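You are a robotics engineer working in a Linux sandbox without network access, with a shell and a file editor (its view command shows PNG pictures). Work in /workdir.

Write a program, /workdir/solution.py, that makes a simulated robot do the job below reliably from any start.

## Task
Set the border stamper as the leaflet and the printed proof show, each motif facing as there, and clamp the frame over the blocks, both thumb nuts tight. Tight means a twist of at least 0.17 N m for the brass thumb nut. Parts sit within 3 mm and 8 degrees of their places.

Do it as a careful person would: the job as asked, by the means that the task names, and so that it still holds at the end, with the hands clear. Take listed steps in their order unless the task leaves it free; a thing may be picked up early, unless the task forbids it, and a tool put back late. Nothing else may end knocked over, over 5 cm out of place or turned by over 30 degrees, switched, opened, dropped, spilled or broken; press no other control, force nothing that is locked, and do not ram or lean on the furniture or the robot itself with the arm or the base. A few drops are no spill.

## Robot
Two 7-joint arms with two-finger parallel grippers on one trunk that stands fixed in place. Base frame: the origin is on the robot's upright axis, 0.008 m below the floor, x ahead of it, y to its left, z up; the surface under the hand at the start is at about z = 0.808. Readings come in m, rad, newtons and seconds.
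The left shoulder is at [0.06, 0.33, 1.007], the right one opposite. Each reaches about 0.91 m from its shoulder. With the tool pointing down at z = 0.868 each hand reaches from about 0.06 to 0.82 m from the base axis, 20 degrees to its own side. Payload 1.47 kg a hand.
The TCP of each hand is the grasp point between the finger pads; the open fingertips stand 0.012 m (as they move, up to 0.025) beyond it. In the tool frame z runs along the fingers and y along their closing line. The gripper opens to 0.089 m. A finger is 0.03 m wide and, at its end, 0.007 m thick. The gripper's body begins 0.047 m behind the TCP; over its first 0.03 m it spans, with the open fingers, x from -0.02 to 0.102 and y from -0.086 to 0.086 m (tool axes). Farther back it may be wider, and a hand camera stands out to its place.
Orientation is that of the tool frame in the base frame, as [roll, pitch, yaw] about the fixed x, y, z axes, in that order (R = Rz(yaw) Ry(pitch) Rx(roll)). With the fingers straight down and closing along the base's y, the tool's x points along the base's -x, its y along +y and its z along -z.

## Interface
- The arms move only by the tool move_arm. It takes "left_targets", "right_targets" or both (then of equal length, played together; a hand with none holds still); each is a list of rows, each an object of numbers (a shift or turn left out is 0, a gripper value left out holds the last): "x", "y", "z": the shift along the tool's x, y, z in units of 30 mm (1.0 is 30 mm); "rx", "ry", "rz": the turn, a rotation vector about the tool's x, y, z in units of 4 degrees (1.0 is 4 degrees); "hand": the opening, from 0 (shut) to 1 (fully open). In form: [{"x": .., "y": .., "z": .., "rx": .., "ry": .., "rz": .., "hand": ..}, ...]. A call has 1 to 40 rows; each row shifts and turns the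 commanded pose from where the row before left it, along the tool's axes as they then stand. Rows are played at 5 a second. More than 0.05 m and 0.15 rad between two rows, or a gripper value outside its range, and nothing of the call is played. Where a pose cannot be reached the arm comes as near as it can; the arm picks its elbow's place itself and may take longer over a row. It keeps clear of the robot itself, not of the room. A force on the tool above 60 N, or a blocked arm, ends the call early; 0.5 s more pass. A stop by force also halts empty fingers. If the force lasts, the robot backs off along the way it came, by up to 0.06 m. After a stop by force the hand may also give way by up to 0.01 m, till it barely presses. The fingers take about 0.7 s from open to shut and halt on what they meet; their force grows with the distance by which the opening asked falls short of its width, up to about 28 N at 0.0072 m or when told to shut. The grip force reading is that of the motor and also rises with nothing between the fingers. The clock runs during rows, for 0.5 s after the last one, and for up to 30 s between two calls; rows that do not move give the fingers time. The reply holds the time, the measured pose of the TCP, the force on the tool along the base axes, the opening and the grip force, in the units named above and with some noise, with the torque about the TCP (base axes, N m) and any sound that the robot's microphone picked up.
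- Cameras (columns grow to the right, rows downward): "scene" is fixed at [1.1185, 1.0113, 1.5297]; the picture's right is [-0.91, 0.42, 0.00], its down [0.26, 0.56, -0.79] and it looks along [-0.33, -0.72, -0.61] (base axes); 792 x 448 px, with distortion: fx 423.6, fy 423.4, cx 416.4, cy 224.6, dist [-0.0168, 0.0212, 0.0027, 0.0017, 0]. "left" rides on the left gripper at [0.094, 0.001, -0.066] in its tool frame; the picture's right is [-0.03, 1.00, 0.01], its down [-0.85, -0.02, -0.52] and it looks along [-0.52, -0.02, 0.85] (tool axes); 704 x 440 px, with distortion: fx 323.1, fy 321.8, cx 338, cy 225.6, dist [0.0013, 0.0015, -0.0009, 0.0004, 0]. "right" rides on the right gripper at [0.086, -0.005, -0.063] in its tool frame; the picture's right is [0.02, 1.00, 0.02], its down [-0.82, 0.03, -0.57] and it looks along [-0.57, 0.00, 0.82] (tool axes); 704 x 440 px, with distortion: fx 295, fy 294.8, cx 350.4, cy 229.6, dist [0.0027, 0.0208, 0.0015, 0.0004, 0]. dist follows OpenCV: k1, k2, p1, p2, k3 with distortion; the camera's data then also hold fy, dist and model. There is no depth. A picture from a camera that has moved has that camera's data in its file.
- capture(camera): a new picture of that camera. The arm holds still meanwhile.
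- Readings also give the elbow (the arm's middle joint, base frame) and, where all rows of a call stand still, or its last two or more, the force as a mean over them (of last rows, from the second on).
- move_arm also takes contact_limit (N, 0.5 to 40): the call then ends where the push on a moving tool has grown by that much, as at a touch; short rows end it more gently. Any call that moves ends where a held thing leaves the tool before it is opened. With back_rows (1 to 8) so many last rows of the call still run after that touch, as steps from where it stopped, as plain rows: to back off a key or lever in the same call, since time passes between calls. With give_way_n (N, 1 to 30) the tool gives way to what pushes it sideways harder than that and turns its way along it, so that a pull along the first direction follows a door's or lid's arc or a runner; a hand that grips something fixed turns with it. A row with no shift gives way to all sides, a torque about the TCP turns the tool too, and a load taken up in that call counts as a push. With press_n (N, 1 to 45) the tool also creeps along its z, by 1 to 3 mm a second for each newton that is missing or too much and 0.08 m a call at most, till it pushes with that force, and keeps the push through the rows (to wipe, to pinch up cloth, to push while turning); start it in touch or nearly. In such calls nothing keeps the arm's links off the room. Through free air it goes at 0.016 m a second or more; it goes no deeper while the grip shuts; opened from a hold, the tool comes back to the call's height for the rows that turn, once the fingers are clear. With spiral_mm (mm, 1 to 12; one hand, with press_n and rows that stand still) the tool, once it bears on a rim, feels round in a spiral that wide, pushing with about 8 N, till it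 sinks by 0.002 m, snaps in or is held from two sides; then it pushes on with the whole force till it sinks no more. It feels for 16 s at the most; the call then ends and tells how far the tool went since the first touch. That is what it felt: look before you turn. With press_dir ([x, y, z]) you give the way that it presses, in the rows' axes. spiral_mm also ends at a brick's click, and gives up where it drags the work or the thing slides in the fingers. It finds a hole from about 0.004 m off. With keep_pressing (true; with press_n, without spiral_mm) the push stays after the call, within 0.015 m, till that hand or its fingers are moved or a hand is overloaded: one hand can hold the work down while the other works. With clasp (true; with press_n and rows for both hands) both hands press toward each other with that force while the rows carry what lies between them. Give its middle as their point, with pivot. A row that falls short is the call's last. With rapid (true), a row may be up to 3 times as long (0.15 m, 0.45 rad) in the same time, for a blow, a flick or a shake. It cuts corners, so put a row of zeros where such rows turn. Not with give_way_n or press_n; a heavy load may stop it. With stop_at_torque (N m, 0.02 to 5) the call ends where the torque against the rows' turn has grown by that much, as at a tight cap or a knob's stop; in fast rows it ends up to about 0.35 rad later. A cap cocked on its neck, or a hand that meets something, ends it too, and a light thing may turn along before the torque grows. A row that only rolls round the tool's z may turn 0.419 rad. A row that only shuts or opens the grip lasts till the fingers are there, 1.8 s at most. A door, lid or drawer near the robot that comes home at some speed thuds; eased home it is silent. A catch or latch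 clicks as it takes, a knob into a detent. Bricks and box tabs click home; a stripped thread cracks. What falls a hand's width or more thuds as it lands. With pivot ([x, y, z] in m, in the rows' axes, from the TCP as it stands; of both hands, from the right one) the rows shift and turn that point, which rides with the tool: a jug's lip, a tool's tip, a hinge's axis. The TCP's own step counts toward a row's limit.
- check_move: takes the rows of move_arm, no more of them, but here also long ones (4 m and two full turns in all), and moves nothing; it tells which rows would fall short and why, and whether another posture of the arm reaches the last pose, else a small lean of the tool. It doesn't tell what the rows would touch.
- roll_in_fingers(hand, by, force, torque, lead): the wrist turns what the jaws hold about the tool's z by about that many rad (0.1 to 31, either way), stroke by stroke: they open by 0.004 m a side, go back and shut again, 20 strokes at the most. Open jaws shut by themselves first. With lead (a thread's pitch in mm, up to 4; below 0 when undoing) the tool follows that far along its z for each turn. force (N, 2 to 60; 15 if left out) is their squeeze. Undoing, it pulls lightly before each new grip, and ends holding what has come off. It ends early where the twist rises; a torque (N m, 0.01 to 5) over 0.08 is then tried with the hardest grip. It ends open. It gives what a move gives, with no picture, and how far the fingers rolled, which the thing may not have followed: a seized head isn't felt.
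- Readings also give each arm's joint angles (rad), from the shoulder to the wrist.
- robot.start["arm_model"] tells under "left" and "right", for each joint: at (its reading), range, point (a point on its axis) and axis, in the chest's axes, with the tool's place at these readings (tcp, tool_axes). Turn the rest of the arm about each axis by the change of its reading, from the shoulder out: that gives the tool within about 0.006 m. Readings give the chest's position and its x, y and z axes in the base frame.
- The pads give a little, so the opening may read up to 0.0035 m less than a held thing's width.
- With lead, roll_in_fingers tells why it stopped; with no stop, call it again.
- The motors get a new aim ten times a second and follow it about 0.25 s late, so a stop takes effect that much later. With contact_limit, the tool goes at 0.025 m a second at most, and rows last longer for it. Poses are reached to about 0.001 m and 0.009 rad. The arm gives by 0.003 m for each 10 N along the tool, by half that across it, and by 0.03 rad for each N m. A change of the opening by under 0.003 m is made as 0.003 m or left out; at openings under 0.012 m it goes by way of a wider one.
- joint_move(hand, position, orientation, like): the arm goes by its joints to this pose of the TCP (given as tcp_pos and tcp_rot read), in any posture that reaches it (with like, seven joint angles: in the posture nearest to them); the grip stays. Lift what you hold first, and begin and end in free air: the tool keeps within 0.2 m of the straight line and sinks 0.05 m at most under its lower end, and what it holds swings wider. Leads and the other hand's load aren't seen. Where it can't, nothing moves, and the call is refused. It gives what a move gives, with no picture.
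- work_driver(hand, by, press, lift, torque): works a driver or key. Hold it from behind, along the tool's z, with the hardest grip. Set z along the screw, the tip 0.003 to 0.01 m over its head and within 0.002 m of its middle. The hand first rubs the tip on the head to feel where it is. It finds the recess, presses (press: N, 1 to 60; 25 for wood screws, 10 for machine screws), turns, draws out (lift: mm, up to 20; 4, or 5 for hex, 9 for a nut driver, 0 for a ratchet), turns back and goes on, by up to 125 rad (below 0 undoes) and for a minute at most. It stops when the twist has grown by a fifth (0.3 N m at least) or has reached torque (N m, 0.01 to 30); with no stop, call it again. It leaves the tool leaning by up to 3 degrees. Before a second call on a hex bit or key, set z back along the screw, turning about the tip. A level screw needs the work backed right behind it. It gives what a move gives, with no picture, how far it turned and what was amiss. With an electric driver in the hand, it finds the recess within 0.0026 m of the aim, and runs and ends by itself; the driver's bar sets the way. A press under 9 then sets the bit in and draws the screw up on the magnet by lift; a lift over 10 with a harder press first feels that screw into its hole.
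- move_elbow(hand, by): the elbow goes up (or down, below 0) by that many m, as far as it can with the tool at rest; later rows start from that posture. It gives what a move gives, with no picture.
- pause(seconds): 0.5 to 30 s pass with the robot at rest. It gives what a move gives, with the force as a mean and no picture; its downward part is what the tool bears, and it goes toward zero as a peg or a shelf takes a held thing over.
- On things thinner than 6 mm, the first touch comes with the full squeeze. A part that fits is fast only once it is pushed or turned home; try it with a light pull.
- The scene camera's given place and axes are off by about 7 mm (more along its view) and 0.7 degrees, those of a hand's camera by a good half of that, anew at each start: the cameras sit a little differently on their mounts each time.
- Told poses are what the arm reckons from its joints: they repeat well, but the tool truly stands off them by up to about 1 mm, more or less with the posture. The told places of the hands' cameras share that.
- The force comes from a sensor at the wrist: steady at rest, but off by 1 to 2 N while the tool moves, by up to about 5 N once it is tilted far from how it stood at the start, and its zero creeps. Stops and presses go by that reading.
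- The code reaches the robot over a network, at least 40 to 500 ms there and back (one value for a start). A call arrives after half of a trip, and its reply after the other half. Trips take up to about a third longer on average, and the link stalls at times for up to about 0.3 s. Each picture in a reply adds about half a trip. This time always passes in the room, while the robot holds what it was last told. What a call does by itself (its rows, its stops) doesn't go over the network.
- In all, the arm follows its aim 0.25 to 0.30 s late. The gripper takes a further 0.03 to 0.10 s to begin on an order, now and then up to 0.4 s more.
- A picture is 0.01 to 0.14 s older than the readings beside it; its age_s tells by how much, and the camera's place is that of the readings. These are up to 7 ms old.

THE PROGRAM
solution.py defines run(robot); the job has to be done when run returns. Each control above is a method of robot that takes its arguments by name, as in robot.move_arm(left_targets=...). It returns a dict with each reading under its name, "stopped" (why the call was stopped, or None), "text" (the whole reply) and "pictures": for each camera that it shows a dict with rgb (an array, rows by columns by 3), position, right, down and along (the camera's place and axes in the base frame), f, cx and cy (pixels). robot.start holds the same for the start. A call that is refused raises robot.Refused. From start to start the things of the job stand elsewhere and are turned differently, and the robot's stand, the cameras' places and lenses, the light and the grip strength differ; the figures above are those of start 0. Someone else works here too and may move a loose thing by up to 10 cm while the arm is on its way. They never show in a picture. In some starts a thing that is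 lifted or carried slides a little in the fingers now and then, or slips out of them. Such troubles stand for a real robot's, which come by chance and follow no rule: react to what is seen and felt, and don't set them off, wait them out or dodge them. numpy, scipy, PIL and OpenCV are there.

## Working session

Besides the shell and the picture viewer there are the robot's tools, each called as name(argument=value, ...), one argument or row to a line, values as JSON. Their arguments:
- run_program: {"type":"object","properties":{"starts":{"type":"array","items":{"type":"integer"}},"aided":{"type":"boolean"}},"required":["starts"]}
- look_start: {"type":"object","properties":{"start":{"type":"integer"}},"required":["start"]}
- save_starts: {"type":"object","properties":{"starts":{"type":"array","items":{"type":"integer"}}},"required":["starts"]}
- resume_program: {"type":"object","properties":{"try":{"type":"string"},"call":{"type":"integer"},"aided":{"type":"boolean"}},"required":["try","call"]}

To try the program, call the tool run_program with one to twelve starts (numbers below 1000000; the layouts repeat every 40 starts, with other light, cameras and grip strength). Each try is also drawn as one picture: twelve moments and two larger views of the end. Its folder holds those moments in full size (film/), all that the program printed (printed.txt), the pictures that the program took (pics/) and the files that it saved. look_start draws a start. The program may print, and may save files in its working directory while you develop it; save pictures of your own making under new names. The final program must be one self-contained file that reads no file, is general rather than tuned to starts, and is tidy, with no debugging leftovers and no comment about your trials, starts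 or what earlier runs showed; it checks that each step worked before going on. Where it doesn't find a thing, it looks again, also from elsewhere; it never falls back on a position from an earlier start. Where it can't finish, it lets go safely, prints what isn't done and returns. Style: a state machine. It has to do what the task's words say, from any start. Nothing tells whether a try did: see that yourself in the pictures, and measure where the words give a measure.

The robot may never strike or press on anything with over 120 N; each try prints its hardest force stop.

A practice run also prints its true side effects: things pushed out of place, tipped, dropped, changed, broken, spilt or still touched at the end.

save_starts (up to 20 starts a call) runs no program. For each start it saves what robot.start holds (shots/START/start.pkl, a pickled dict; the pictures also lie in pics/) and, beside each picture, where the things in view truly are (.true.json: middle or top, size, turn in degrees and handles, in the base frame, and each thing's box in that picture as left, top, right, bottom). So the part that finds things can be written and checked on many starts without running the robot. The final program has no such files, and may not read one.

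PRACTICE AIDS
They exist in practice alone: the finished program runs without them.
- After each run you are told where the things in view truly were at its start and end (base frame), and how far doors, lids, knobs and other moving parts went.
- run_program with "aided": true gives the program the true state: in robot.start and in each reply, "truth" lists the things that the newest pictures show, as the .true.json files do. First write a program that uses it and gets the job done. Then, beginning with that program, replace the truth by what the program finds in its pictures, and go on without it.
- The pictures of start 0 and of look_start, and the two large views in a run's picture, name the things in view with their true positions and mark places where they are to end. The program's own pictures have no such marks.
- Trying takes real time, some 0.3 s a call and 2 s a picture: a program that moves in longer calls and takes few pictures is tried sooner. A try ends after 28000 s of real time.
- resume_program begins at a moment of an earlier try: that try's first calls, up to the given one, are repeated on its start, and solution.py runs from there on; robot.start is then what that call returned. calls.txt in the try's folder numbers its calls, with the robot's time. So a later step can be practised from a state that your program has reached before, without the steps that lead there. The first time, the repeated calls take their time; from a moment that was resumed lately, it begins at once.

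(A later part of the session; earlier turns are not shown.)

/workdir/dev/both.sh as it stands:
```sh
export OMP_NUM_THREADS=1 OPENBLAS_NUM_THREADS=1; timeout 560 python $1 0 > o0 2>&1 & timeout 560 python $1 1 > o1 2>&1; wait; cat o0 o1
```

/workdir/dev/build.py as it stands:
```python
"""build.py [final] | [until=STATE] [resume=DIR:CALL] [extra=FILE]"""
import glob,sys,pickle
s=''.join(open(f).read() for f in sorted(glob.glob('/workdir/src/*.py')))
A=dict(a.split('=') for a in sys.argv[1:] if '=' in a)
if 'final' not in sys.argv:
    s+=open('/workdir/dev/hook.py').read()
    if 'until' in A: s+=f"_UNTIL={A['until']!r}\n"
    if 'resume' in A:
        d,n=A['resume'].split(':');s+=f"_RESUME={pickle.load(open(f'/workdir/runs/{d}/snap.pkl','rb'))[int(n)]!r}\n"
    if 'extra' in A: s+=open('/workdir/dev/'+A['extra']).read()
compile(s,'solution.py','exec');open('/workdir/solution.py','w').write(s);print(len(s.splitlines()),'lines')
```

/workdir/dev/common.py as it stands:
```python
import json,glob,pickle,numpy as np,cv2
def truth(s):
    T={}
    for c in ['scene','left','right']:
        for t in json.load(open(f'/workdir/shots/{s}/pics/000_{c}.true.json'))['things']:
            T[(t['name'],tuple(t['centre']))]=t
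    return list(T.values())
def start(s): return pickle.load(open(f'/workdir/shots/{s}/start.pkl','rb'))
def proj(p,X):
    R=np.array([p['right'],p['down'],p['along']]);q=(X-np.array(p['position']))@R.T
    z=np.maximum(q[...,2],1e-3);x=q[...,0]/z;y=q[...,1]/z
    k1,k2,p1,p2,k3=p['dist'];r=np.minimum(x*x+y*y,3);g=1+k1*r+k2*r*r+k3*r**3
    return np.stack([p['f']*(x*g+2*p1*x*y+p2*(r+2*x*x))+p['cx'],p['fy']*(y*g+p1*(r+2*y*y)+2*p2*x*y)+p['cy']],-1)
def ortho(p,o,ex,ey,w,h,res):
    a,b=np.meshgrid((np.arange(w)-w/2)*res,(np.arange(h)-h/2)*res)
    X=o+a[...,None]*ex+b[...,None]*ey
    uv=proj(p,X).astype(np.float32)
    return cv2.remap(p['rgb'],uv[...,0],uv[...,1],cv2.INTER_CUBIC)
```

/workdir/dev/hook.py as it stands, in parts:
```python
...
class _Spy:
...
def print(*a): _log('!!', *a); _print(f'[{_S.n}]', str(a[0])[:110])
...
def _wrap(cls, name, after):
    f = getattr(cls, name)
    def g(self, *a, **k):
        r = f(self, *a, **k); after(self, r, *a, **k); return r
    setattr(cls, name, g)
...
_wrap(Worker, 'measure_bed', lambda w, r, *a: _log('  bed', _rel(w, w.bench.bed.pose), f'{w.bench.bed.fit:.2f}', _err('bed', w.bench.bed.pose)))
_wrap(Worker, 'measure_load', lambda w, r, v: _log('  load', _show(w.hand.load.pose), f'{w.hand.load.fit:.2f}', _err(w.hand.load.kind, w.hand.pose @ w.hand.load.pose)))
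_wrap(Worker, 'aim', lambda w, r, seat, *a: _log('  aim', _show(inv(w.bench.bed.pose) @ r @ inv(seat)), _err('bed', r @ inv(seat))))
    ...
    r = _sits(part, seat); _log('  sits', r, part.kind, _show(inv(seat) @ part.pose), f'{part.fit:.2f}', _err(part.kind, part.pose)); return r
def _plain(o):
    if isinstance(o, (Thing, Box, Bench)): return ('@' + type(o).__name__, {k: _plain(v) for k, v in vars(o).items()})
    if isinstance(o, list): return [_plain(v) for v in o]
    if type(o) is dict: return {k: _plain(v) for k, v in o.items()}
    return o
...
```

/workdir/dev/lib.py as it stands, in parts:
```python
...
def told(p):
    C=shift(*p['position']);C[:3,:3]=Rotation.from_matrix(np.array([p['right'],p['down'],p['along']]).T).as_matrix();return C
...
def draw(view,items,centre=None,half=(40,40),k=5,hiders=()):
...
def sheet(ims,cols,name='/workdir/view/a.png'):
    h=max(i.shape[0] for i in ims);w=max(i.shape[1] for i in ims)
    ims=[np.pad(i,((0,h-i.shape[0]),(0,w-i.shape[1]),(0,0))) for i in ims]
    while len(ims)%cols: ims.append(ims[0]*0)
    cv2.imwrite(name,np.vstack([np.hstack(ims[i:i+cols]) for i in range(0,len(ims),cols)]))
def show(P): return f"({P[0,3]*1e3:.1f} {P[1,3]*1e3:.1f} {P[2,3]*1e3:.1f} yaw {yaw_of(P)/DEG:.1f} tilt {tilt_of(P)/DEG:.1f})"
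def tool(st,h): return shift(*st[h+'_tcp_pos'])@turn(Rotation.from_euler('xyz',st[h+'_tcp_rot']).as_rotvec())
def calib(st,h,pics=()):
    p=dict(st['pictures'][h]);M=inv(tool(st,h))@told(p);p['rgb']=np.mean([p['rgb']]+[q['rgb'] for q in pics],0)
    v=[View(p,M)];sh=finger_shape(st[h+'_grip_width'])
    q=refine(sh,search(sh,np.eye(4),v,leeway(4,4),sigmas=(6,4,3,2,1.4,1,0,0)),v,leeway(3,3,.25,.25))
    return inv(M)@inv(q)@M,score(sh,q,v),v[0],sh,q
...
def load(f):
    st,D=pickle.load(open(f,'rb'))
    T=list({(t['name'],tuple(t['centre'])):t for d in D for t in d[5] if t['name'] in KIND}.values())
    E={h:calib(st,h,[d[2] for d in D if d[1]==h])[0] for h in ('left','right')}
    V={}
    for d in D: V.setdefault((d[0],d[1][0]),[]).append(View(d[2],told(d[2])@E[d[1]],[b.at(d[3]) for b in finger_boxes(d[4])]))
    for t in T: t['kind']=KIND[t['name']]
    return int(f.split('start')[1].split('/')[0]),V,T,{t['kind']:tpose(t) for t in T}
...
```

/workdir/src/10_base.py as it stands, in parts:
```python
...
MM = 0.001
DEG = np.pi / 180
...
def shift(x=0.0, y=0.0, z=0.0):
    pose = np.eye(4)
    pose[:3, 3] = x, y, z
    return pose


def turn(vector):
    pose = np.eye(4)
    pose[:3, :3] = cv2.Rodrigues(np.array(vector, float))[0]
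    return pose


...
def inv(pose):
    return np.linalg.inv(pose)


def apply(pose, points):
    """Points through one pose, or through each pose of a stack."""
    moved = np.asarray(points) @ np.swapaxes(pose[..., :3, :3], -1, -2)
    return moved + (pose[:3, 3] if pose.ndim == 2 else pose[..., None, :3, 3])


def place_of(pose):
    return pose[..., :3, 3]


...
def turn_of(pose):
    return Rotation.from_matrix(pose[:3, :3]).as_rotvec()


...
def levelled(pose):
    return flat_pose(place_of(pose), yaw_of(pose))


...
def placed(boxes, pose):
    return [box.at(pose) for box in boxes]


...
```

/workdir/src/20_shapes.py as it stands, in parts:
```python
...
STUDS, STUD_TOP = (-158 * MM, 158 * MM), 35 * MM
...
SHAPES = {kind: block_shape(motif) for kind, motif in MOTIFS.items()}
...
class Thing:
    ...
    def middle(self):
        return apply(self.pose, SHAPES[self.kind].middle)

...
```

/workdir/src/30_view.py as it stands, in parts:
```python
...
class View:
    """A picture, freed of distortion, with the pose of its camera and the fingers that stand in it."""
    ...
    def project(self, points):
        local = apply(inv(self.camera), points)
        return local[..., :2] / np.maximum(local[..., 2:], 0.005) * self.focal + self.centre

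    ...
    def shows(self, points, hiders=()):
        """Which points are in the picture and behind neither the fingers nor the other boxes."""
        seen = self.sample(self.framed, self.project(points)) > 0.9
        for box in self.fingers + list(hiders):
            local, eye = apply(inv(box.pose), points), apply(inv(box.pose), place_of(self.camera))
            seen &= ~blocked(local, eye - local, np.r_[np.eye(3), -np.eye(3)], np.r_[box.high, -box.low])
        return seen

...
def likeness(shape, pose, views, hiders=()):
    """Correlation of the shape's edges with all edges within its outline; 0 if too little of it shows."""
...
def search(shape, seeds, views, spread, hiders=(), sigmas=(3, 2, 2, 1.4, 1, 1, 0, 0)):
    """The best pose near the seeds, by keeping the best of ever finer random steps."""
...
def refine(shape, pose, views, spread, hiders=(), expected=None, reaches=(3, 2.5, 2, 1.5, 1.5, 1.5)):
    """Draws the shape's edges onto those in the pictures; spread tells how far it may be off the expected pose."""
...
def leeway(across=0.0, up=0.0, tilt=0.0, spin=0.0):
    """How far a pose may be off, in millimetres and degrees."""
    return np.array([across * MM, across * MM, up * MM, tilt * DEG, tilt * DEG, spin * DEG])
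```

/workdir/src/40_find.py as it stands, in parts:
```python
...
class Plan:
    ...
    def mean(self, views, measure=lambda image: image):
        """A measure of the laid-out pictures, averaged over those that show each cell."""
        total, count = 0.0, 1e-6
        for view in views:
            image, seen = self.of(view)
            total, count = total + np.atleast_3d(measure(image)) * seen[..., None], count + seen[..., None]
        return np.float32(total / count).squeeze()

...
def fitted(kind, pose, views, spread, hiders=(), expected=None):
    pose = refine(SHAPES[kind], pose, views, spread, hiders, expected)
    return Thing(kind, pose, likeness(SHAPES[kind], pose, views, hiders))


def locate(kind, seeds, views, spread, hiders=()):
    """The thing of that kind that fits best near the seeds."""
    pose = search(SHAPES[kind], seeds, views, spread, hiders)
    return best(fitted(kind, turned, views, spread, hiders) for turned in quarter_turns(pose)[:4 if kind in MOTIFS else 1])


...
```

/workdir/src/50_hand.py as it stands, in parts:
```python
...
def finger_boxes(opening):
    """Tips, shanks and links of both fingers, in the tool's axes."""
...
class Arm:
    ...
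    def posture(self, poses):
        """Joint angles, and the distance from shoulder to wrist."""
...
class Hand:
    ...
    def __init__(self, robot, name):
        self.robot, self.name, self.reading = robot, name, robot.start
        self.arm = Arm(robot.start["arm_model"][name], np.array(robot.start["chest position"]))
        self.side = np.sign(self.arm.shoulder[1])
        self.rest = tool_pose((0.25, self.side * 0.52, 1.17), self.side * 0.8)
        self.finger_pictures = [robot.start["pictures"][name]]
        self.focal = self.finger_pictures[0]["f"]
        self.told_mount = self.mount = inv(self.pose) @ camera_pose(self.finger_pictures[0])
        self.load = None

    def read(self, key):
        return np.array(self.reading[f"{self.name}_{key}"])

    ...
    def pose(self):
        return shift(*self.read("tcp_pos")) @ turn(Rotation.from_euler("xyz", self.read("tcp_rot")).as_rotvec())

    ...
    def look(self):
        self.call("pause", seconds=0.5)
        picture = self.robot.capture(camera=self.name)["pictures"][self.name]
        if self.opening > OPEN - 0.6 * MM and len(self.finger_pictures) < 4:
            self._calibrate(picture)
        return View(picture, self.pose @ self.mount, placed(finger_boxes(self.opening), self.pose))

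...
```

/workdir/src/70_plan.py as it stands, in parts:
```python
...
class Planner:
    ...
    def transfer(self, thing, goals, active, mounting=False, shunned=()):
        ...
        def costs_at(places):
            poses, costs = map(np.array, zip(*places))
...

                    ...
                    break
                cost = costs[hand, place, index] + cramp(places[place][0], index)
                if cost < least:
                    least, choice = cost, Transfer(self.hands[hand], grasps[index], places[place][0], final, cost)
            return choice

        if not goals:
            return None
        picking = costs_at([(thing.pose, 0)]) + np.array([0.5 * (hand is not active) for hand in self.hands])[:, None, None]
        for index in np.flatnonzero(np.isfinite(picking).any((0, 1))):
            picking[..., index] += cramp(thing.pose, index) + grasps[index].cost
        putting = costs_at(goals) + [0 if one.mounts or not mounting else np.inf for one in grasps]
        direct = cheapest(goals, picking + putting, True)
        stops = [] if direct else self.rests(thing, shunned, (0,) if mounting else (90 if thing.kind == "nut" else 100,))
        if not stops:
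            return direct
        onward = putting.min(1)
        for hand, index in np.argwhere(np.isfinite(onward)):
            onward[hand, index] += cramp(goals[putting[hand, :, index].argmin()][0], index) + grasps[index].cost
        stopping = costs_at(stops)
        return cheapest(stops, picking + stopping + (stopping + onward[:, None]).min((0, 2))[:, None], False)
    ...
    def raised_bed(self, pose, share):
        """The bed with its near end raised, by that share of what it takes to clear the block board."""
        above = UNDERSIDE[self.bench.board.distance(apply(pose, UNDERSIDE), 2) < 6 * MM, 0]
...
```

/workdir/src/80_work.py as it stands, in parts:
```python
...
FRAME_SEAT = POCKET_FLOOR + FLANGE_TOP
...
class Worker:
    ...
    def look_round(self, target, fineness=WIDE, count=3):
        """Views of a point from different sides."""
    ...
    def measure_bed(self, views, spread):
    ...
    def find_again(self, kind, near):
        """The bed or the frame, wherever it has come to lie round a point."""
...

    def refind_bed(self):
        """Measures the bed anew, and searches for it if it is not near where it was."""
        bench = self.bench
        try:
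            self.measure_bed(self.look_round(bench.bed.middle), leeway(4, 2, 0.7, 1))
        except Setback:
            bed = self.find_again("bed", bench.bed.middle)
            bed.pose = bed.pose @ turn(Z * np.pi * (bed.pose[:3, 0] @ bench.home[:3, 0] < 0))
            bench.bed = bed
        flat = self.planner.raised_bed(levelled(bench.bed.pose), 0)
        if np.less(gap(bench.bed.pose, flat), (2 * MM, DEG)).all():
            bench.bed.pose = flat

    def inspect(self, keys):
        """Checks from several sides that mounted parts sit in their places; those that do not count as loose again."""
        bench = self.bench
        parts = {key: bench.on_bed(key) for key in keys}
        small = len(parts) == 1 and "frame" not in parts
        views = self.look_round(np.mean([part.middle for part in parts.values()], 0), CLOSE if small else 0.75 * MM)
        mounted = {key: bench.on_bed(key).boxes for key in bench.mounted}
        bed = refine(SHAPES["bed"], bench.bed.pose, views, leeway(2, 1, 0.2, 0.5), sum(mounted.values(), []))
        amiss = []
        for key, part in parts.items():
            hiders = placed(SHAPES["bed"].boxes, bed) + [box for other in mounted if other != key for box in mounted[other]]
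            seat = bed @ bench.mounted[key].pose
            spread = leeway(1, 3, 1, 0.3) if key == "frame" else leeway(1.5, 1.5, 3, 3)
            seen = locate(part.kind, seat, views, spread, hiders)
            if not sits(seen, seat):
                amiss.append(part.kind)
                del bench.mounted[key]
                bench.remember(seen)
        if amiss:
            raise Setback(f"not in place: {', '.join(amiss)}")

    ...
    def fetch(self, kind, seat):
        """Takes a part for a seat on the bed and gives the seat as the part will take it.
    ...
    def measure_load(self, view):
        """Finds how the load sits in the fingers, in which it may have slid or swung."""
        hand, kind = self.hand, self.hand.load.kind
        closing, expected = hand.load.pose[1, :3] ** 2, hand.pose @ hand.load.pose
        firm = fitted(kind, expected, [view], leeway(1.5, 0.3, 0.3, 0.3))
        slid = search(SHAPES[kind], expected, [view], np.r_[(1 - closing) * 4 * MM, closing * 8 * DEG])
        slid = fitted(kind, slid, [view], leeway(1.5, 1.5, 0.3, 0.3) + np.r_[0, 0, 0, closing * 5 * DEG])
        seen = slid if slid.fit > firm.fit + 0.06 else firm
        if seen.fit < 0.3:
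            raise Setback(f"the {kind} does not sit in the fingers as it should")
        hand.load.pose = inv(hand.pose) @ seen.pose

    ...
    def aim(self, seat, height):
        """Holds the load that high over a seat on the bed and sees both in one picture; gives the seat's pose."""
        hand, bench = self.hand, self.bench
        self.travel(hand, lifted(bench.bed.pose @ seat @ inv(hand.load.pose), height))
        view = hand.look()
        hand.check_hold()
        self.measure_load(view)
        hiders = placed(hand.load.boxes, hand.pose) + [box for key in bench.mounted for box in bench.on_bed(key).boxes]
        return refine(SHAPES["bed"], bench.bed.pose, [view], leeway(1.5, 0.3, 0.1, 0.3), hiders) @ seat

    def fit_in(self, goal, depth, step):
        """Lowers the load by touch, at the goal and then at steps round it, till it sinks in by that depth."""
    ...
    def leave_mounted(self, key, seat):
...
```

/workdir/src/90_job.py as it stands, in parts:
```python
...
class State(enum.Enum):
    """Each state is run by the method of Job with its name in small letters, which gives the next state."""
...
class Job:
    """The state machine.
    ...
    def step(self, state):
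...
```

```bash
cd /workdir && head -9 runs/014_start0/calls.txt | cut -c1-120; tail -4 runs/014_start0/calls.txt | cut -c1-120; cat > dev/t.py <<'E'
from lib import *
D='/workdir/runs/014_start0/'
pics=sorted(glob.glob(D+'pics/*.png'))[3:]
snap=pickle.load(open(D+'snap.pkl','rb'));d=pickle.loads(snap[max(snap)]);st=start(0)
ims=[]
for n in (30,34,40,42):
    f=pics[n-1];h=f.split('_')[-1][:-4];p=json.load(open(f[:-3]+'json'));p['rgb']=cv2.imread(f)[...,::-1]
    M=d['mounts'][h=='right'];v=View(p,M,finger_boxes(.02))
    kind,y={30:('flower',0),34:('diamond',0),40:('leaf',0),42:('flower',90)}[n]
    P=shift(0,0,.034)@turn(Z*y*DEG)@turn(X*np.pi)
    t=fitted(kind,P,[v],leeway(1.5,.3,.3,.3));print(h,show(t.pose),t.fit, show(M))
    u=fitted(kind,t.pose,[v],leeway(3,3,.3,.3));print(show(u.pose),u.fit)
    ims+=[draw(v,[],t.middle,(70,70),3),draw(v,[(SHAPES[kind],t.pose)],t.middle,(70,70),3)]
sheet(ims,4)
E
cd dev; timeout 100 python t.py
```

```text
1 7.5 s move_arm
2 16.4 s move_arm
3 18.2 s move_arm
4 23.8 s move_arm
5 25.0 s pause
6 25.2 s capture
7 33.9 s move_arm
8 35.1 s pause
9 35.4 s capture
449 770.5 s capture
450 773.0 s move_arm
451 774.2 s pause
452 774.5 s capture
right (0.6 -0.0 34.1 yaw -0.0 tilt 179.9) 0.3439800014464414 (89.2 -5.3 -67.5 yaw 88.7 tilt 34.9)
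(-1.0 -0.0 36.0 yaw 0.0 tilt 179.8) 0.3662670399626572
right (-1.0 -0.1 34.1 yaw -0.0 tilt 179.8) 0.7196794205999445 (89.2 -5.3 -67.5 yaw 88.7 tilt 34.9)
(-1.4 -0.1 34.5 yaw -0.0 tilt 179.7) 0.7202600677476124
left (-0.2 -0.0 34.2 yaw -0.0 tilt 180.0) 0.35886632850029915 (99.7 0.2 -71.7 yaw 91.7 tilt 31.7)
(-2.8 -0.0 36.9 yaw -0.0 tilt 179.9) 0.36203275807948365
left (-0.2 -0.3 33.9 yaw 90.0 tilt 179.9) 0.3078110672138017 (99.7 0.2 -71.7 yaw 91.7 tilt 31.7)
(0.8 -0.5 32.6 yaw 90.0 tilt 179.9) 0.30466525813893275
```

View /workdir/view/a.png

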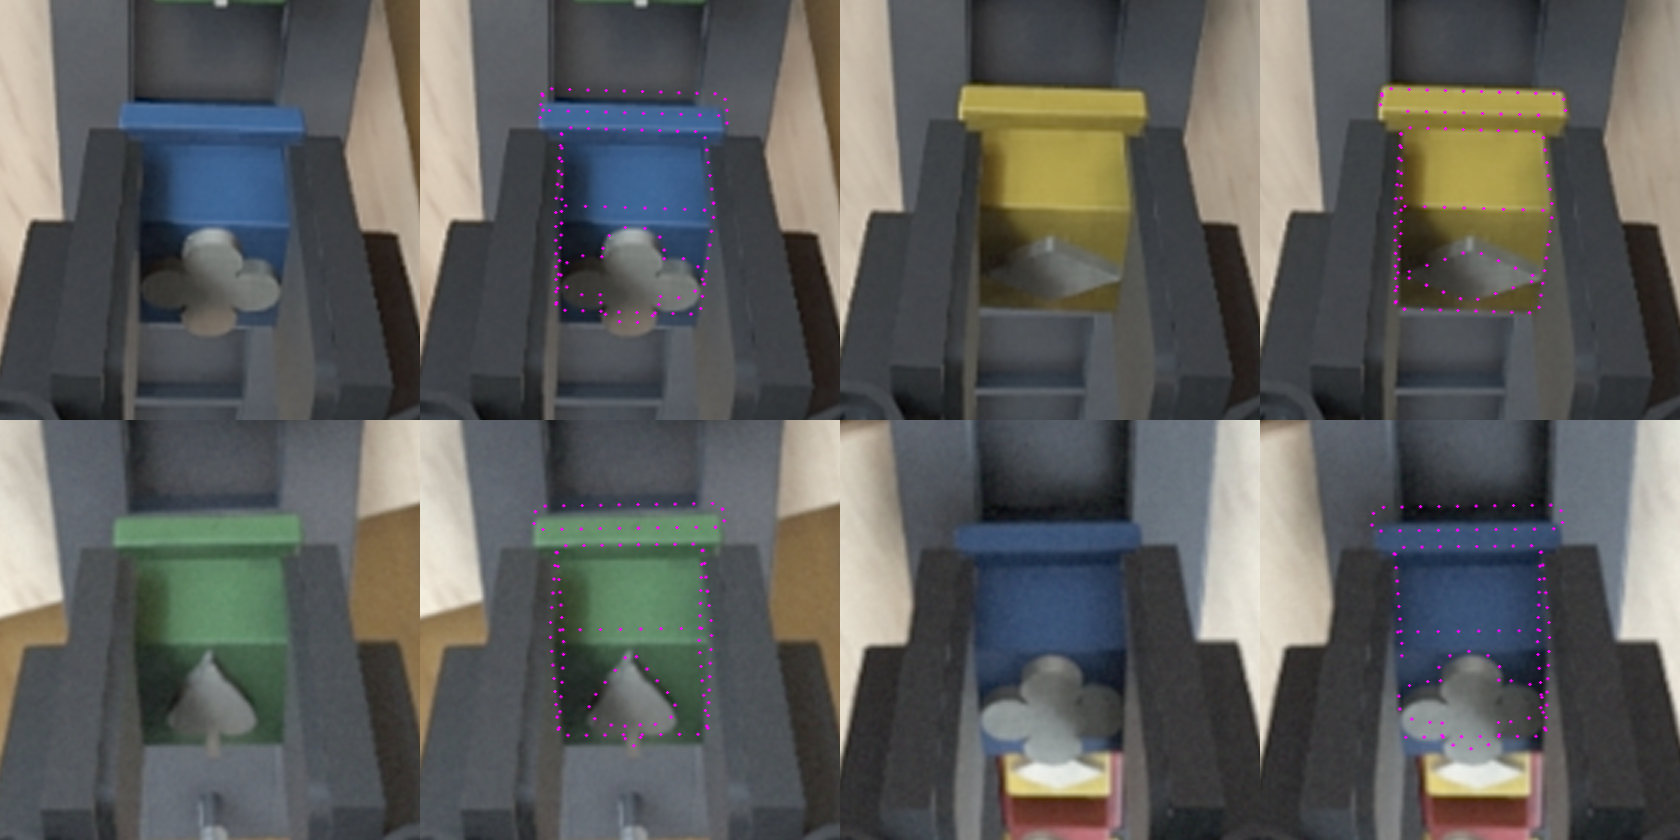

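```bash
cd /workdir && sed -n '/^\[334/,/^\[443/p' runs/014_start0/log.txt | grep -v "feel True"| cut -c1-150;  sed -n '/^\[146/,/^\[334/p' runs/014_start0/log.txt | grep "confirm\|held"| cut -c1-150; cat > dev/t.py <<'E'
from lib import *
ims=[]
for s in (0,7):
  st=start(s)
  for h in ('left','right'):
    E,sc,v,sh,q=calib(st,h);print(s,h,show(q),turn_of(q)/DEG)
    ims.append(draw(v,[(sh,q)],np.array([0,0,0.005]),(170,55),2.4))
sheet(ims,2)
E
cd dev; timeout 100 python t.py
```

```text
[336 p38 596s] SET_BLOCK cpu 65
[340 p39 605s]   confirm left leaf (128.1 -146.9 8.0 y-0.2 t0.0) 0.68 err[-1.2 -1.2 -0.7] y0.3 t0
[346 p39 618s]     feel False [-0.1 -0.2  0.3] [ 0.7 -1.1  0.5]
[347 p39 620s]   held leaf 20.0 (-0.1 -0.0 34.1 y0.0 t179.9)
[351 p40 628s]   load (-4.0 0.0 35.6 y-0.0 t179.5) 1.00 err[-2.8 -1.4 -1.4] y-0.2 t2
[351 p40 628s]   aim (0.4 0.2 -0.3 y0.2 t0.0) err[-0.5 -0.3  0. ] y0.7 t0
[357 p40 638s]     feel False [-0.6 -0.1  1. ] [-0.1 -0.8  0.6]
[359 p40 640s] SET_BLOCK cpu 66
[362 p41 644s]   confirm left flower (551.3 -148.0 0.0 y-90.0 t0.0) 0.72 err[-0.6 -1.4 -0.7] y-0.5 t0
[366 p41 654s]     feel False [-0.3 -0.3 -0.4] [ 0.  -0.7  0.4]
[367 p41 656s]   held flower 20.0 (-0.5 -0.0 33.6 y90.0 t180.0)
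[371 p42 661s]   load (-4.1 0.1 34.4 y90.0 t179.4) 1.00 err[ 1.8  1.3 -1.1] y0.3 t2
[371 p42 661s]   aim (0.1 -0.1 -0.2 y0.1 t0.0) err[-0.4  0.2  0.1] y0.6 t0
[428 p42 731s] SET_BLOCK cpu 66
[431 p43 738s]   confirm left leaf (223.9 -135.1 8.0 y0.2 t0.0) 0.72 err[-1.4 -1.4  0.3] y-0.3 t0
[434 p43 748s]     feel False [0.2 0.9 1. ] [-0.2 -1.2  0.3]
[435 p43 749s]   held leaf 20.0 (0.2 -0.0 34.8 y0.0 t179.8)
[439 p44 755s]   load (-3.1 -0.3 35.6 y-0.0 t179.1) 1.00 err[ 1.8  0.6 -0.7] y0.5 t2
[439 p44 755s]   aim (-1.6 0.2 -0.1 y-0.0 t0.0) err[1.2 0.6 0.2] y0.5 t0
[441 p44 759s]     feel False [ 0.3 -0.2  1.7] [ 0.1 -0.3  2.9]
[443 p44 762s] SET_BLOCK cpu 67
[149 p27 348s]   confirm right leaf (325.4 -130.1 8.0 y179.7 t0.0) 0.72 err[ 0.7 -0.2  0.3] y0.2 t0
[152 p27 354s]   held leaf 20.0 (0.8 -0.0 33.7 y90.0 t179.8)
[175 p29 383s]   confirm right flower (223.5 -91.3 8.0 y-179.6 t0.0) 0.74 err[ 1.4 -0.5  0.3] y-0.1 t0
[179 p29 392s]   held flower 20.0 (-0.4 -0.0 34.0 y0.0 t179.7)
[194 p31 413s]   confirm right leaf (206.4 -189.6 -0.0 y-103.3 t0.0) 0.73 err[ 0.5  0.3 -0.7] y0.2 t0
[197 p31 418s]   held leaf 20.0 (0.6 -0.0 33.6 y-180.0 t179.9)
[231 p33 460s]   confirm right diamond (279.3 -103.0 8.0 y-30.9 t0.0) 0.79 err[0.4 0.2 0.3] y0.6 t0
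[234 p33 466s]   held diamond 20.0 (-0.0 -0.0 33.7 y180.0 t180.0)
[279 p35 521s]   confirm right heart (450.0 11.4 0.0 y37.0 t0.0) 0.78 err[ 0.9 -0.8 -0.7] y-0.4 t0
[282 p35 527s]   held heart 20.0 (-0.1 -0.0 33.6 y-180.0 t179.6)
[316 p37 568s]   confirm right diamond (389.2 -131.4 8.0 y149.6 t0.0) 0.74 err[0.4 0.3 0.3] y-0.9 t0
[319 p37 574s]   held diamond 20.0 (0.1 -0.0 33.6 y-0.0 t179.7)
0 left (-6.3 1.0 5.3 yaw 0.0 tilt 0.1) [-0.0358  0.067   0.0318]
0 right (-1.9 -0.3 4.8 yaw 0.1 tilt 0.1) [-0.0809  0.082   0.0762]
7 left (-6.3 -0.6 6.4 yaw -0.1 tilt 0.0) [-0.0128  0.0424 -0.0686]
7 right (2.5 1.5 4.0 yaw 0.2 tilt 0.2) [-0.2259  0.063   0.1921]
```

View /workdir/view/a.png

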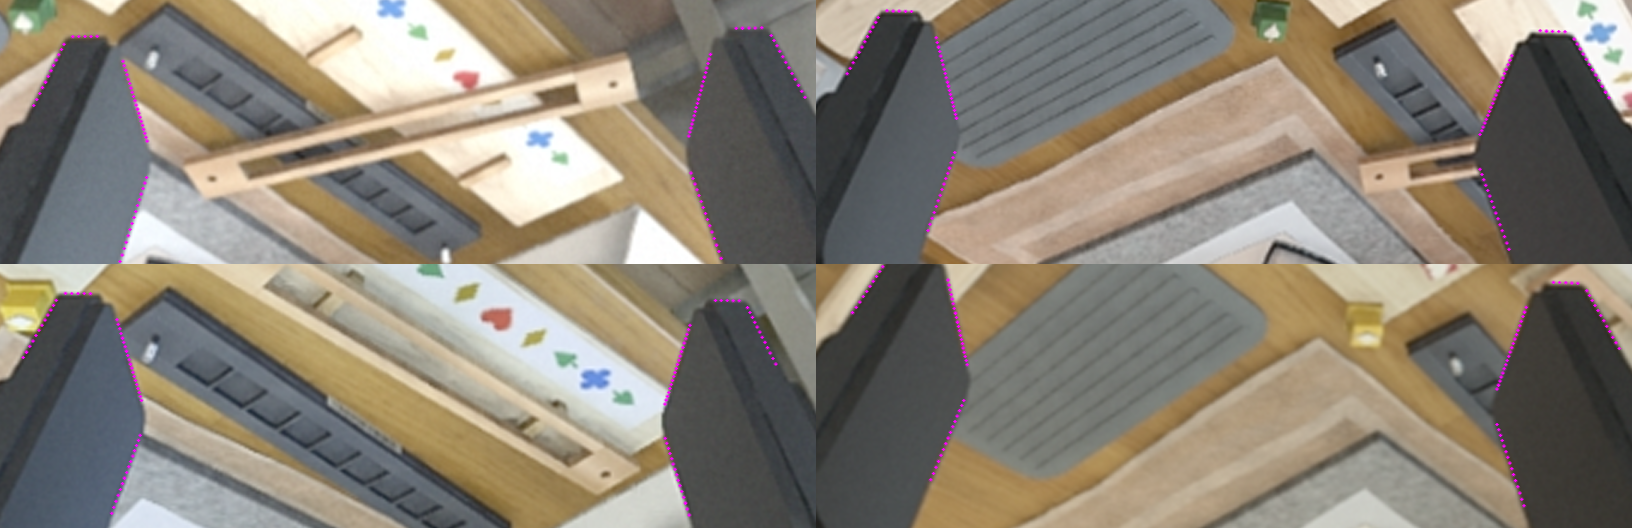

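```bash
cd /workdir/dev && cat > t.py <<'E'
from lib import *
if sys.argv[1]=='0':
  Q=[]
  for s in range(28):
    st=start(s)
    for h in ('left','right'):
        E,sc,v,sh,q=calib(st,h);Q.append(np.r_[place_of(q)*1e3,turn_of(q)/DEG])
  Q=np.array(Q);print(Q.mean(0),np.median(Q,0),Q.std(0))
E
cat > ba2.py <<'E'
from lib import *
from scipy.optimize import least_squares
def rich(o):
    if isinstance(o, tuple) and len(o) == 2 and isinstance(o[0], str) and o[0][0] == '@':
        x = object.__new__(globals()[o[0][1:]]); vars(x).update(rich(o[1])); return x
    if isinstance(o, list): return [rich(v) for v in o]
    if type(o) is dict: return {k: rich(v) for k, v in o.items()}
    return o
D='/workdir/runs/014_start0/';st=start(0)
pics=sorted(glob.glob(D+'pics/*.png'))[3:]
calls=[int(l.split()[0]) for l in open(D+'calls.txt') if 'capture' in l]
snap={k:rich(pickle.loads(v)) for k,v in pickle.load(open(D+'snap.pkl','rb')).items()}
for hi,h in enumerate(('left','right')):
    T0=inv(tool(st,h))@told(st['pictures'][h]);M=snap[max(snap)]['mounts'][hi]
    objs=[];obs=[]
    for f,c in zip(pics,calls):
        if h not in f or c<7: continue
        p=json.load(open(f[:-3]+'json'));p['rgb']=cv2.imread(f)[...,::-1];H=told(p)@inv(T0)
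        b=snap[max([k for k in snap if k<c]+[36])]['bench'];low=H[2,3]<.915 and H[2,2]<-.99
        v=View(p,H@M,placed(finger_boxes(.032 if low else .089),H))
        for t in b.loose:
            if likeness(SHAPES[t.kind],t.pose,[v])<.1: continue
            u=locate(t.kind,t.pose,[v],leeway(1,0,0,1))
            if u.fit<.62 or v.shows(u.points).mean()<.9: continue
            k=next((i for i,o in enumerate(objs) if o.kind==t.kind and np.linalg.norm(o.middle-t.middle)<.006),None)
            if k is None: k=len(objs);objs.append(t)
            obs.append((k,H,v,v.project(u.middle)))
    def res(x):
        M2=M@shift(*x[:3]*MM)@turn(x[3:6]*DEG);r=[]
        for k,H,v,px in obs:
            v.camera=H@M2;r+=list(v.project(objs[k].middle+np.r_[x[7+2*k:9+2*k],x[6]]*MM)-px)
        return np.r_[r,x[:3]/10]
    x0=np.zeros(7+2*len(objs));a=least_squares(lambda x:res(np.r_[np.zeros(6),x]),x0[6:]);r=least_squares(res,x0,loss='soft_l1')
    print(h,len(obs),len(objs),'rms',a.fun.std(),r.fun.std(),r.x[:7],np.sqrt(np.diag(np.linalg.inv(r.jac.T@r.jac)))[:7]*r.fun.std())
    M2=M@shift(*r.x[:3]*MM)@turn(r.x[3:6]*DEG)
    for z in (0.005,.025,.08): print('  true minus seen at z',z,(apply(M2@inv(M),Z*z)-Z*z)*1e3)
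E
(timeout 500 python ba2.py > o2 2>&1 &) ; sh both.sh t.py; sleep 25; cat o2
```

```text
[ 0.9326 -0.4871 -0.3573  0.0067  0.0657 -0.0213] [ 1.2453 -0.4149 -0.3741 -0.0094  0.0669 -0.0183] [3.3782 2.5268 4.4596 0.1486 0.0241 0.1396]
```

```bash
cd /workdir/dev && sleep 10; cat o2
```

```text
left 148 16 rms 0.6536231125762233 0.34382460500018225 [ 0.523  -0.1111 -0.1929  0.1082 -0.254   0.0506  0.1926] [0.0829 0.1119 0.0923 0.0211 0.0132 0.011  0.0793]
  true minus seen at z 0.005 [ 0.3318 -0.0294  0.0929]
  true minus seen at z 0.025 [ 0.3709 -0.0944  0.0927]
  true minus seen at z 0.08 [ 0.4783 -0.2731  0.0924]
right 65 10 rms 0.6455891324599682 0.33353157313917203 [ 0.5703 -1.5911  0.7039 -0.3315 -0.2405 -0.0793 -0.3425] [0.1101 0.1788 0.1683 0.0356 0.0266 0.0227 0.1891]
  true minus seen at z 0.005 [0.4831 0.1195 0.9919]
  true minus seen at z 0.025 [0.365  0.0374 0.9914]
  true minus seen at z 0.08 [ 0.0403 -0.1886  0.99  ]
```

```bash
cd /workdir/dev && cat >> ba2.py <<'E'
    R=res(r.x)[:-3].reshape(-1,2);seen={}
    for (k,H,v,px),e in zip(obs,R): seen.setdefault(id(v),(H,[]))[1].append(e)
    for H,e in seen.values(): print('   ',show(H),len(e),np.mean(e,0))
    for k,o in enumerate(objs): print('   ',o.kind,(o.middle[:2]*1e3+r.x[7+2*k:9+2*k]).round(1),end='')
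    break
E
timeout 500 python ba2.py; for n in 39 41 43; do cat $(ls ../runs/014_start0/pics/*.json | sed -n "$((n+3))p") | cut -c1-50; echo; done
```

```text
left 148 16 rms 0.6536231125762233 0.34382460500018225 [ 0.523  -0.1111 -0.1929  0.1082 -0.254   0.0506  0.1926] [0.0829 0.1119 0.0923 0.0211 0.0132 0.011  0.0793]
  true minus seen at z 0.005 [ 0.3318 -0.0294  0.0929]
  true minus seen at z 0.025 [ 0.3709 -0.0944  0.0927]
  true minus seen at z 0.08 [ 0.4783 -0.2731  0.0924]
    (692.0 157.1 976.5 yaw -38.0 tilt 155.0) 4 [-0.213   0.1825]
    (667.5 108.7 968.5 yaw -65.9 tilt 154.7) 1 [-0.3951 -0.0358]
    (692.1 229.2 939.5 yaw -23.0 tilt 132.1) 6 [ 0.2027 -0.3527]
    (488.7 -16.0 975.0 yaw -58.0 tilt 155.3) 10 [ 0.1609 -0.0709]
    (413.9 -68.3 950.8 yaw -51.6 tilt 140.7) 11 [-0.2194  0.0826]
    (511.5 28.5 958.5 yaw -26.3 tilt 142.5) 10 [0.466  0.1106]
    (335.8 -146.3 974.4 yaw -38.3 tilt 154.9) 8 [0.1454 0.0824]
    (277.4 -186.0 951.3 yaw -51.4 tilt 140.8) 10 [ 0.4315 -0.1591]
    (400.2 -189.7 984.9 yaw -37.8 tilt 176.8) 9 [-0.3047  0.0955]
    (352.3 -303.6 1070.0 yaw -38.1 tilt 154.8) 7 [-0.0544  0.0764]
    (667.9 219.0 976.1 yaw -38.2 tilt 154.8) 1 [-0.154   0.1864]
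    (646.6 288.2 934.2 yaw -58.7 tilt 130.1) 2 [0.293  0.0962]
    (559.3 -32.6 903.6 yaw -30.1 tilt 179.4) 6 [0.0364 0.1941]
    (370.6 -155.8 896.1 yaw -22.2 tilt 179.9) 5 [-0.2982 -0.0377]
    (464.4 -143.4 904.1 yaw 13.9 tilt 179.9) 8 [-0.2795 -0.1563]
    (553.4 -124.8 904.3 yaw -81.1 tilt 179.9) 6 [-0.2977  0.0162]
    (632.4 -115.0 900.4 yaw -5.9 tilt 164.7) 1 [-0.0143  0.111 ]
    (452.3 -67.9 975.2 yaw -58.1 tilt 154.7) 9 [0.2706 0.2612]
    (379.4 -120.0 951.0 yaw -51.4 tilt 140.7) 10 [ 0.416  -0.1916]
    (475.2 -22.6 958.3 yaw -26.4 tilt 142.7) 9 [0.0252 0.129 ]
    (593.3 98.9 902.8 yaw 39.9 tilt 179.8) 2 [0.0223 0.0357]
    (465.0 -124.7 894.5 yaw 25.7 tilt 177.9) 2 [-0.9752  0.2254]
    (274.0 -175.9 896.6 yaw 40.9 tilt 179.6) 1 [ 0.241 -0.192]
    (436.9 -138.0 892.7 yaw -154.7 tilt 178.1) 2 [-0.9892 -0.328 ]
    (529.0 28.2 903.4 yaw 40.2 tilt 179.8) 1 [-0.1418 -0.2848]
    (410.3 -150.5 895.4 yaw -154.5 tilt 177.7) 2 [-1.2928 -0.6976]
    (486.0 -49.4 971.0 yaw -58.2 tilt 155.4) 1 [0.3169 0.1128]
    (424.1 -94.3 950.1 yaw -51.2 tilt 140.8) 2 [ 0.0642 -0.2357]
    (502.5 -16.5 956.9 yaw -26.4 tilt 142.9) 2 [0.1365 0.118 ]
    nut [426.7  19.8]    leaf [ 638.2 -116.8]    diamond [507.7 -33.9]    leaf [560.  -33.6]    leaf [506.4  78.5]    heart [ 451.8 -231.2]    nut [365.1 -36.2]    flower [ 373.1 -156.9]    leaf [ 466.6 -144.1]    flower [ 554.6 -124.6]    diamond [405.8 -83.7]    flower [ 272.7 -175.6]    leaf [529.9  27.5]    leaf [454.4 -43. ]    flower [556.9  -6.2]    leaf [595.3  98.8]{"position": [0.6654, 0.1577, 0.9697], "right": [0

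{"position": [0.3449, -0.1157, 0.9635], "right": [

{"position": [0.6009, 0.0877, 0.9698], "right": [0
```

```bash
cd /workdir && python - <<'E'
p='src/70_plan.py';s=open(p).read()
s=s.replace('''        picking = costs_at([(thing.pose, 0)]) + np.array([0.5 * (hand is not active) for hand in self.hands])[:, None, None]
''','''        picking = costs_at([(thing.pose, 0)])
        for costs, hand in zip(picking, self.hands):
            rolls = hand.arm.posture(thing.pose @ grips)[0][:, 6]
            costs += 0.05 * abs(rolls - hand.read("joint angles")[6]) if hand is active else 0.6
''')
open(p,'w').write(s)
p='src/80_work.py';s=open(p).read()
i=s.index('    def refind_bed');j=s.index('    def inspect')
s=s[:i]+'''    def refind_bed(self):
        """Measures the bed anew, and searches for it unless it lies flat near where it was."""
        bench = self.bench
        bench.bed.pose = self.planner.raised_bed(levelled(bench.bed.pose), 0)
        views = self.look_round(bench.bed.middle)
        try:
            self.measure_bed(views, leeway(4, 0.1, 0, 1))
        except Setback:
            bed = self.find_again("bed", bench.bed.middle)
            bed.pose = bed.pose @ turn(Z * np.pi * (bed.pose[:3, 0] @ bench.home[:3, 0] < 0))
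            bench.bed = bed

'''+s[j:]
s=s.replace('''        firm = fitted(kind, expected, [view], leeway(1.5, 0.3, 0.3, 0.3))
''','''        firm = search(SHAPES[kind], expected, [view], leeway(1.5))
        firm = fitted(kind, firm, [view], leeway(1, 0, 0, 0.3))
''')
s=s.replace("leeway(1.5, 0.3, 0.1, 0.3)","leeway(1.5, 0, 0, 0.3)")
s=s.replace('''        return refine(SHAPES["bed"], bench.bed.pose, [view], leeway(1.5, 0, 0, 0.3), hiders) @ seat''','''        return locate("bed", bench.bed.pose, [view], leeway(0.7, 0, 0, 0.2), hiders).pose @ seat''')
open(p,'w').write(s)
p='dev/hook.py';s=open(p).read()
s=s.replace("def _plain(o):","""_LOOKS = []
def _looked(h, v):
    _LOOKS.append(dict(n=_S.n, hand=h.name, pose=h.pose, mount=h.mount, opening=h.opening, truth=_S.truth, load=h.load and (h.load.kind, h.load.pose.copy())))
    pickle.dump(_LOOKS, open('looks.pkl', 'wb'))
_wrap(Hand, 'look', _looked)
def _plain(o):""",1).replace("f'{w.hand.load.fit:.2f}', ","")
open(p,'w').write(s)
s=open('dev/lib.py').read()
s+='''
def rich(o):
    if isinstance(o, tuple) and len(o) == 2 and isinstance(o[0], str) and o[0][0] == '@':
        x = object.__new__(globals()[o[0][1:]]); vars(x).update(rich(o[1])); return x
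    if isinstance(o, list): return [rich(v) for v in o]
    if type(o) is dict: return {k: rich(v) for k, v in o.items()}
    return o
class Run:
    def __init__(s,d):
        s.d=D=f'/workdir/runs/{d}/';s.looks=pickle.load(open(D+'looks.pkl','rb'));s.pics=sorted(glob.glob(D+'pics/*.png'),key=lambda f:int(f.split('/')[-1].split('_')[0]))[-len(s.looks):]
        s.snaps=pickle.load(open(D+'snap.pkl','rb')) if glob.glob(D+'snap.pkl') else {}
    def view(s,n):
        L=s.looks[n-1];f=s.pics[n-1];p=json.load(open(f[:-3]+'json'));p['rgb']=cv2.imread(f)[...,::-1]
        return View(p,L['pose']@L['mount'],placed(finger_boxes(L['opening']),L['pose']))
    def snap(s,call): return rich(pickle.loads(s.snaps[max(k for k in s.snaps if k<=call)]))
    def bench(s,n): return s.snap(s.looks[n-1]['n']-1)['bench']
'''
open('dev/lib.py','w').write(s)
E
cat > dev/x1.py <<'E'
def _experiment(j):
    w = j.worker; w.refind_bed()
    seat = w.fetch("frame", shift(z=FRAME_SEAT)); h = w.hand
    goal = w.aim(seat, 40 * MM)
    goal = w.aim(seat, 24 * MM)
    j.seat = seat
    globals()['_UNTIL'] = 'PUT_FRAME'; j.step(State.PUT_FRAME)
    w.fit_in(goal, STUD_TOP - FRAME_SEAT, 0.8 * MM)
    h.look()
    w.leave_mounted("frame", seat)
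    w.inspect(["frame"])
    globals()['_UNTIL'] = 'PUT_NUT'; j.step(State.PUT_NUT)
E
python dev/build.py resume=014_start0:452 extra=x1.py
```

```text
1976 lines
```

resume_program(
  try="014_start0",
  call=452,
  aided=true,
)

```text
start 0: the program crashed; ended at 775 s after 0 calls; force stops 0; side effects: none; picture: runs/015_start0/film.png
truly, at the start (base frame, m): stamper bed middle [0.788, 0.069, 0.825], turned -140.0 degrees; green leaf block middle [0.638, -0.117, 0.82], turned 174.0 degrees; blue flower block middle [0.554, -0.125, 0.827], turned 99.0 degrees; green leaf block middle [0.506, 0.079, 0.82], turned 117.0 degrees; yellow diamond block middle [0.507, -0.034, 0.827], turned 9.0 degrees; red heart block middle [0.451, -0.231, 0.82], turned -102.0 degrees; yellow diamond block middle [0.405, -0.084, 0.827], turned -169.0 degrees; green leaf block middle [0.559, -0.034, 0.827], turned 150.0 degrees; blue flower block middle [0.373, -0.157, 0.82], turned -22.0 degrees; green leaf block middle [0.466, -0.144, 0.827], turned -76.0 degrees; clamp frame middle [0.758, 0.141, 0.825], turned -75.0 degrees; brass thumb nut middle [0.426, 0.02, 0.815], turned 149.0 degrees; brass thumb nut middle [0.365, -0.036, 0.815], turned -151.0 degrees; block board middle [0.511, -0.075, 0.812], turned -137.0 degrees; filling cup middle [0.466, -0.392, 0.855], turned 70.0 degrees; trigger middle [0.524, -0.5, 0.957], turned to -0.0 degrees (shut 0.0, open 17.0)
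truly, at the end (base frame, m): stamper bed middle [0.519, -0.1, 0.831], turned -155.0 degrees; green leaf block middle [0.465, -0.125, 0.835], turned 25.0 degrees; blue flower block middle [0.6, -0.061, 0.835], turned 115.0 degrees; green leaf block middle [0.573, -0.074, 0.835], turned -155.0 degrees; yellow diamond block middle [0.547, -0.087, 0.835], turned 25.0 degrees; red heart block middle [0.519, -0.1, 0.835], turned -154.0 degrees; yellow diamond block middle [0.492, -0.113, 0.835], turned -154.0 degrees; green leaf block middle [0.41, -0.152, 0.835], turned -155.0 degrees; blue flower block middle [0.438, -0.138, 0.835], turned -155.0 degrees; green leaf block middle [0.628, -0.049, 0.835], turned 26.0 degrees; clamp frame middle [0.743, 0.147, 0.828], turned 38.0 degrees; brass thumb nut middle [0.426, 0.02, 0.815], turned 149.0 degrees; brass thumb nut middle [0.365, -0.036, 0.815], turned -151.0 degrees; block board middle [0.511, -0.075, 0.812], turned -137.0 degrees; proof board middle [0.73, 0.168, 0.816], turned -142.0 degrees; trigger middle [0.524, -0.5, 0.957], turned to -0.0 degrees (shut 0.0, open 17.0)
truly, parts that move: trigger turns from 0 (shut) to 17 (open) degrees: -0 at the start, -0 to -0 on the way, -0 at the end; filler flap turns from 0 (shut) to 125 (open) degrees: 0 at the start, 0 to 0 on the way, 0 at the end; spray button slides from 0 (shut) to 5 (open) mm: -0 at the start, -0 to -0 on the way, -0 at the end
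Traceback (most recent call last):
  File "solution.py", line 1953, in run
    _S = _Spy(robot); j = Job(_S)
                          ~~~^^^^
  File "solution.py", line 1666, in __init__
    self.hands = [Hand(robot, "left"), Hand(robot, "right")]
                                       ~~~~^^^^^^^^^^^^^^^^
  File "solution.py", line 844, in __init__
    self.finger_pictures = [robot.start["pictures"][name]]
                            ~~~~~~~~~~~~~~~~~~~~~~~^^^^^^
KeyError: 'right'
```

```bash
cd /workdir && cut -c1-150 $(ls -d runs/* | tail -1)/log.txt
```

```text
cut: runs/015_start0/log.txt: No such file or directory
```

```bash
cd /workdir && python - <<'E'
p='dev/hook.py';s=open(p).read()
s=s.replace("    _S = _Spy(robot); j = Job(_S)\n","""    _S = _Spy(robot)
    if '_START' in globals():
        _S.start = dict(_S.pause(seconds=0.5), **_START)
    else:
        _st = dict(arm_model=robot.start['arm_model'], pictures={h: {k: np.array(v).tolist() for k, v in p.items() if k != 'rgb'} for h, p in robot.start['pictures'].items()})
        globals()['_START'] = _st
    pickle.dump(globals()['_START'], open('start.pkl', 'wb'))
    j = Job(_S)
""")
open(p,'w').write(s)
p='dev/build.py';s=open(p).read()
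s=s.replace("    if 'extra' in A","        s+=f\"_START={pickle.load(open(f'/workdir/runs/{d}/start.pkl','rb'))!r}\\n\"\n    if 'extra' in A")
open(p,'w').write(s)
import pickle,numpy as np
st=pickle.load(open('shots/0/start.pkl','rb'))
pickle.dump(dict(arm_model=st['arm_model'], pictures={h: {k: np.array(v).tolist() for k, v in p.items() if k != 'rgb'} for h, p in st['pictures'].items()}),open('runs/014_start0/start.pkl','wb'))
E
python dev/build.py resume=014_start0:452 extra=x1.py
```

```text
1984 lines
```

resume_program(
  try="014_start0",
  call=452,
  aided=true,
)

```text
start 0: the program ran to its end; ended at 814 s after 25 calls; force stops 0; side effects: bs frame is still touched; picture: runs/016_start0/film.png
truly, at the start (base frame, m): stamper bed middle [0.788, 0.069, 0.825], turned -140.0 degrees; green leaf block middle [0.638, -0.117, 0.82], turned 174.0 degrees; blue flower block middle [0.554, -0.125, 0.827], turned 99.0 degrees; green leaf block middle [0.506, 0.079, 0.82], turned 117.0 degrees; yellow diamond block middle [0.507, -0.034, 0.827], turned 9.0 degrees; red heart block middle [0.451, -0.231, 0.82], turned -102.0 degrees; yellow diamond block middle [0.405, -0.084, 0.827], turned -169.0 degrees; green leaf block middle [0.559, -0.034, 0.827], turned 150.0 degrees; blue flower block middle [0.373, -0.157, 0.82], turned -22.0 degrees; green leaf block middle [0.466, -0.144, 0.827], turned -76.0 degrees; clamp frame middle [0.758, 0.141, 0.825], turned -75.0 degrees; brass thumb nut middle [0.426, 0.02, 0.815], turned 149.0 degrees; brass thumb nut middle [0.365, -0.036, 0.815], turned -151.0 degrees; block board middle [0.511, -0.075, 0.812], turned -137.0 degrees; filling cup middle [0.466, -0.392, 0.855], turned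 70.0 degrees; trigger middle [0.524, -0.5, 0.957], turned to -0.0 degrees (shut 0.0, open 17.0)
truly, at the end (base frame, m): stamper bed middle [0.519, -0.1, 0.831], turned -155.0 degrees; green leaf block middle [0.465, -0.125, 0.835], turned 25.0 degrees; blue flower block middle [0.6, -0.061, 0.835], turned 115.0 degrees; green leaf block middle [0.573, -0.074, 0.835], turned -155.0 degrees; yellow diamond block middle [0.547, -0.087, 0.835], turned 25.0 degrees; red heart block middle [0.519, -0.1, 0.835], turned -154.0 degrees; yellow diamond block middle [0.492, -0.113, 0.835], turned -154.0 degrees; green leaf block middle [0.41, -0.152, 0.835], turned -155.0 degrees; blue flower block middle [0.438, -0.138, 0.835], turned -155.0 degrees; green leaf block middle [0.628, -0.049, 0.835], turned 26.0 degrees; clamp frame middle [0.517, -0.101, 0.857], turned 25.0 degrees; brass thumb nut middle [0.426, 0.02, 0.815], turned 149.0 degrees; brass thumb nut middle [0.365, -0.036, 0.815], turned -151.0 degrees; block board middle [0.511, -0.075, 0.812], turned -137.0 degrees; wooden clapper middle [0.577, -0.359, 0.831], turned -49.0 degrees; silicone iron rest middle [0.706, -0.296, 0.811], turned -52.0 degrees
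truly, parts that move: trigger turns from 0 (shut) to 17 (open) degrees: -0 at the start, -0 to -0 on the way, -0 at the end; spray button slides from 0 (shut) to 5 (open) mm: -0 at the start, -0 to -0 on the way, -0 at the end
Traceback (most recent call last):
  File "solution.py", line 1967, in run
    if '_experiment' in globals(): return _experiment(j)
                                          ~~~~~~~~~~~^^^
  File "solution.py", line 1979, in _experiment
    globals()['_UNTIL'] = 'PUT_FRAME'; j.step(State.PUT_FRAME)
                                       ~~~~~~^^^^^^^^^^^^^^^^^
  File "solution.py", line 1945, in _logged
    _SNAP[_S.n] = pickle.dumps(_plain(dict(state=state.name, bench=j.bench, active=j.hands.index(j.worker.hand), mounts=[h.mount for h in j.hands], loads=[h.load for h in j.hands],
                  ~~~~~~~~~~~~^^^^^^^^^^^^^^^^^^^^^^^^^^^^^^^^^^^^^^^^^^^^^^^^^^^^^^^^^^^^^^^^^^^^^^^^^^^^^^^^^^^^^^^^^^^^^^^^^^^^^^^^^^^^^^^^^^^^^^^^^^^^^^^^^^^^^^^^^^^^^^^^^^^^^^
AttributeError: Can't get local object 'run.<locals>.<lambda>'
```

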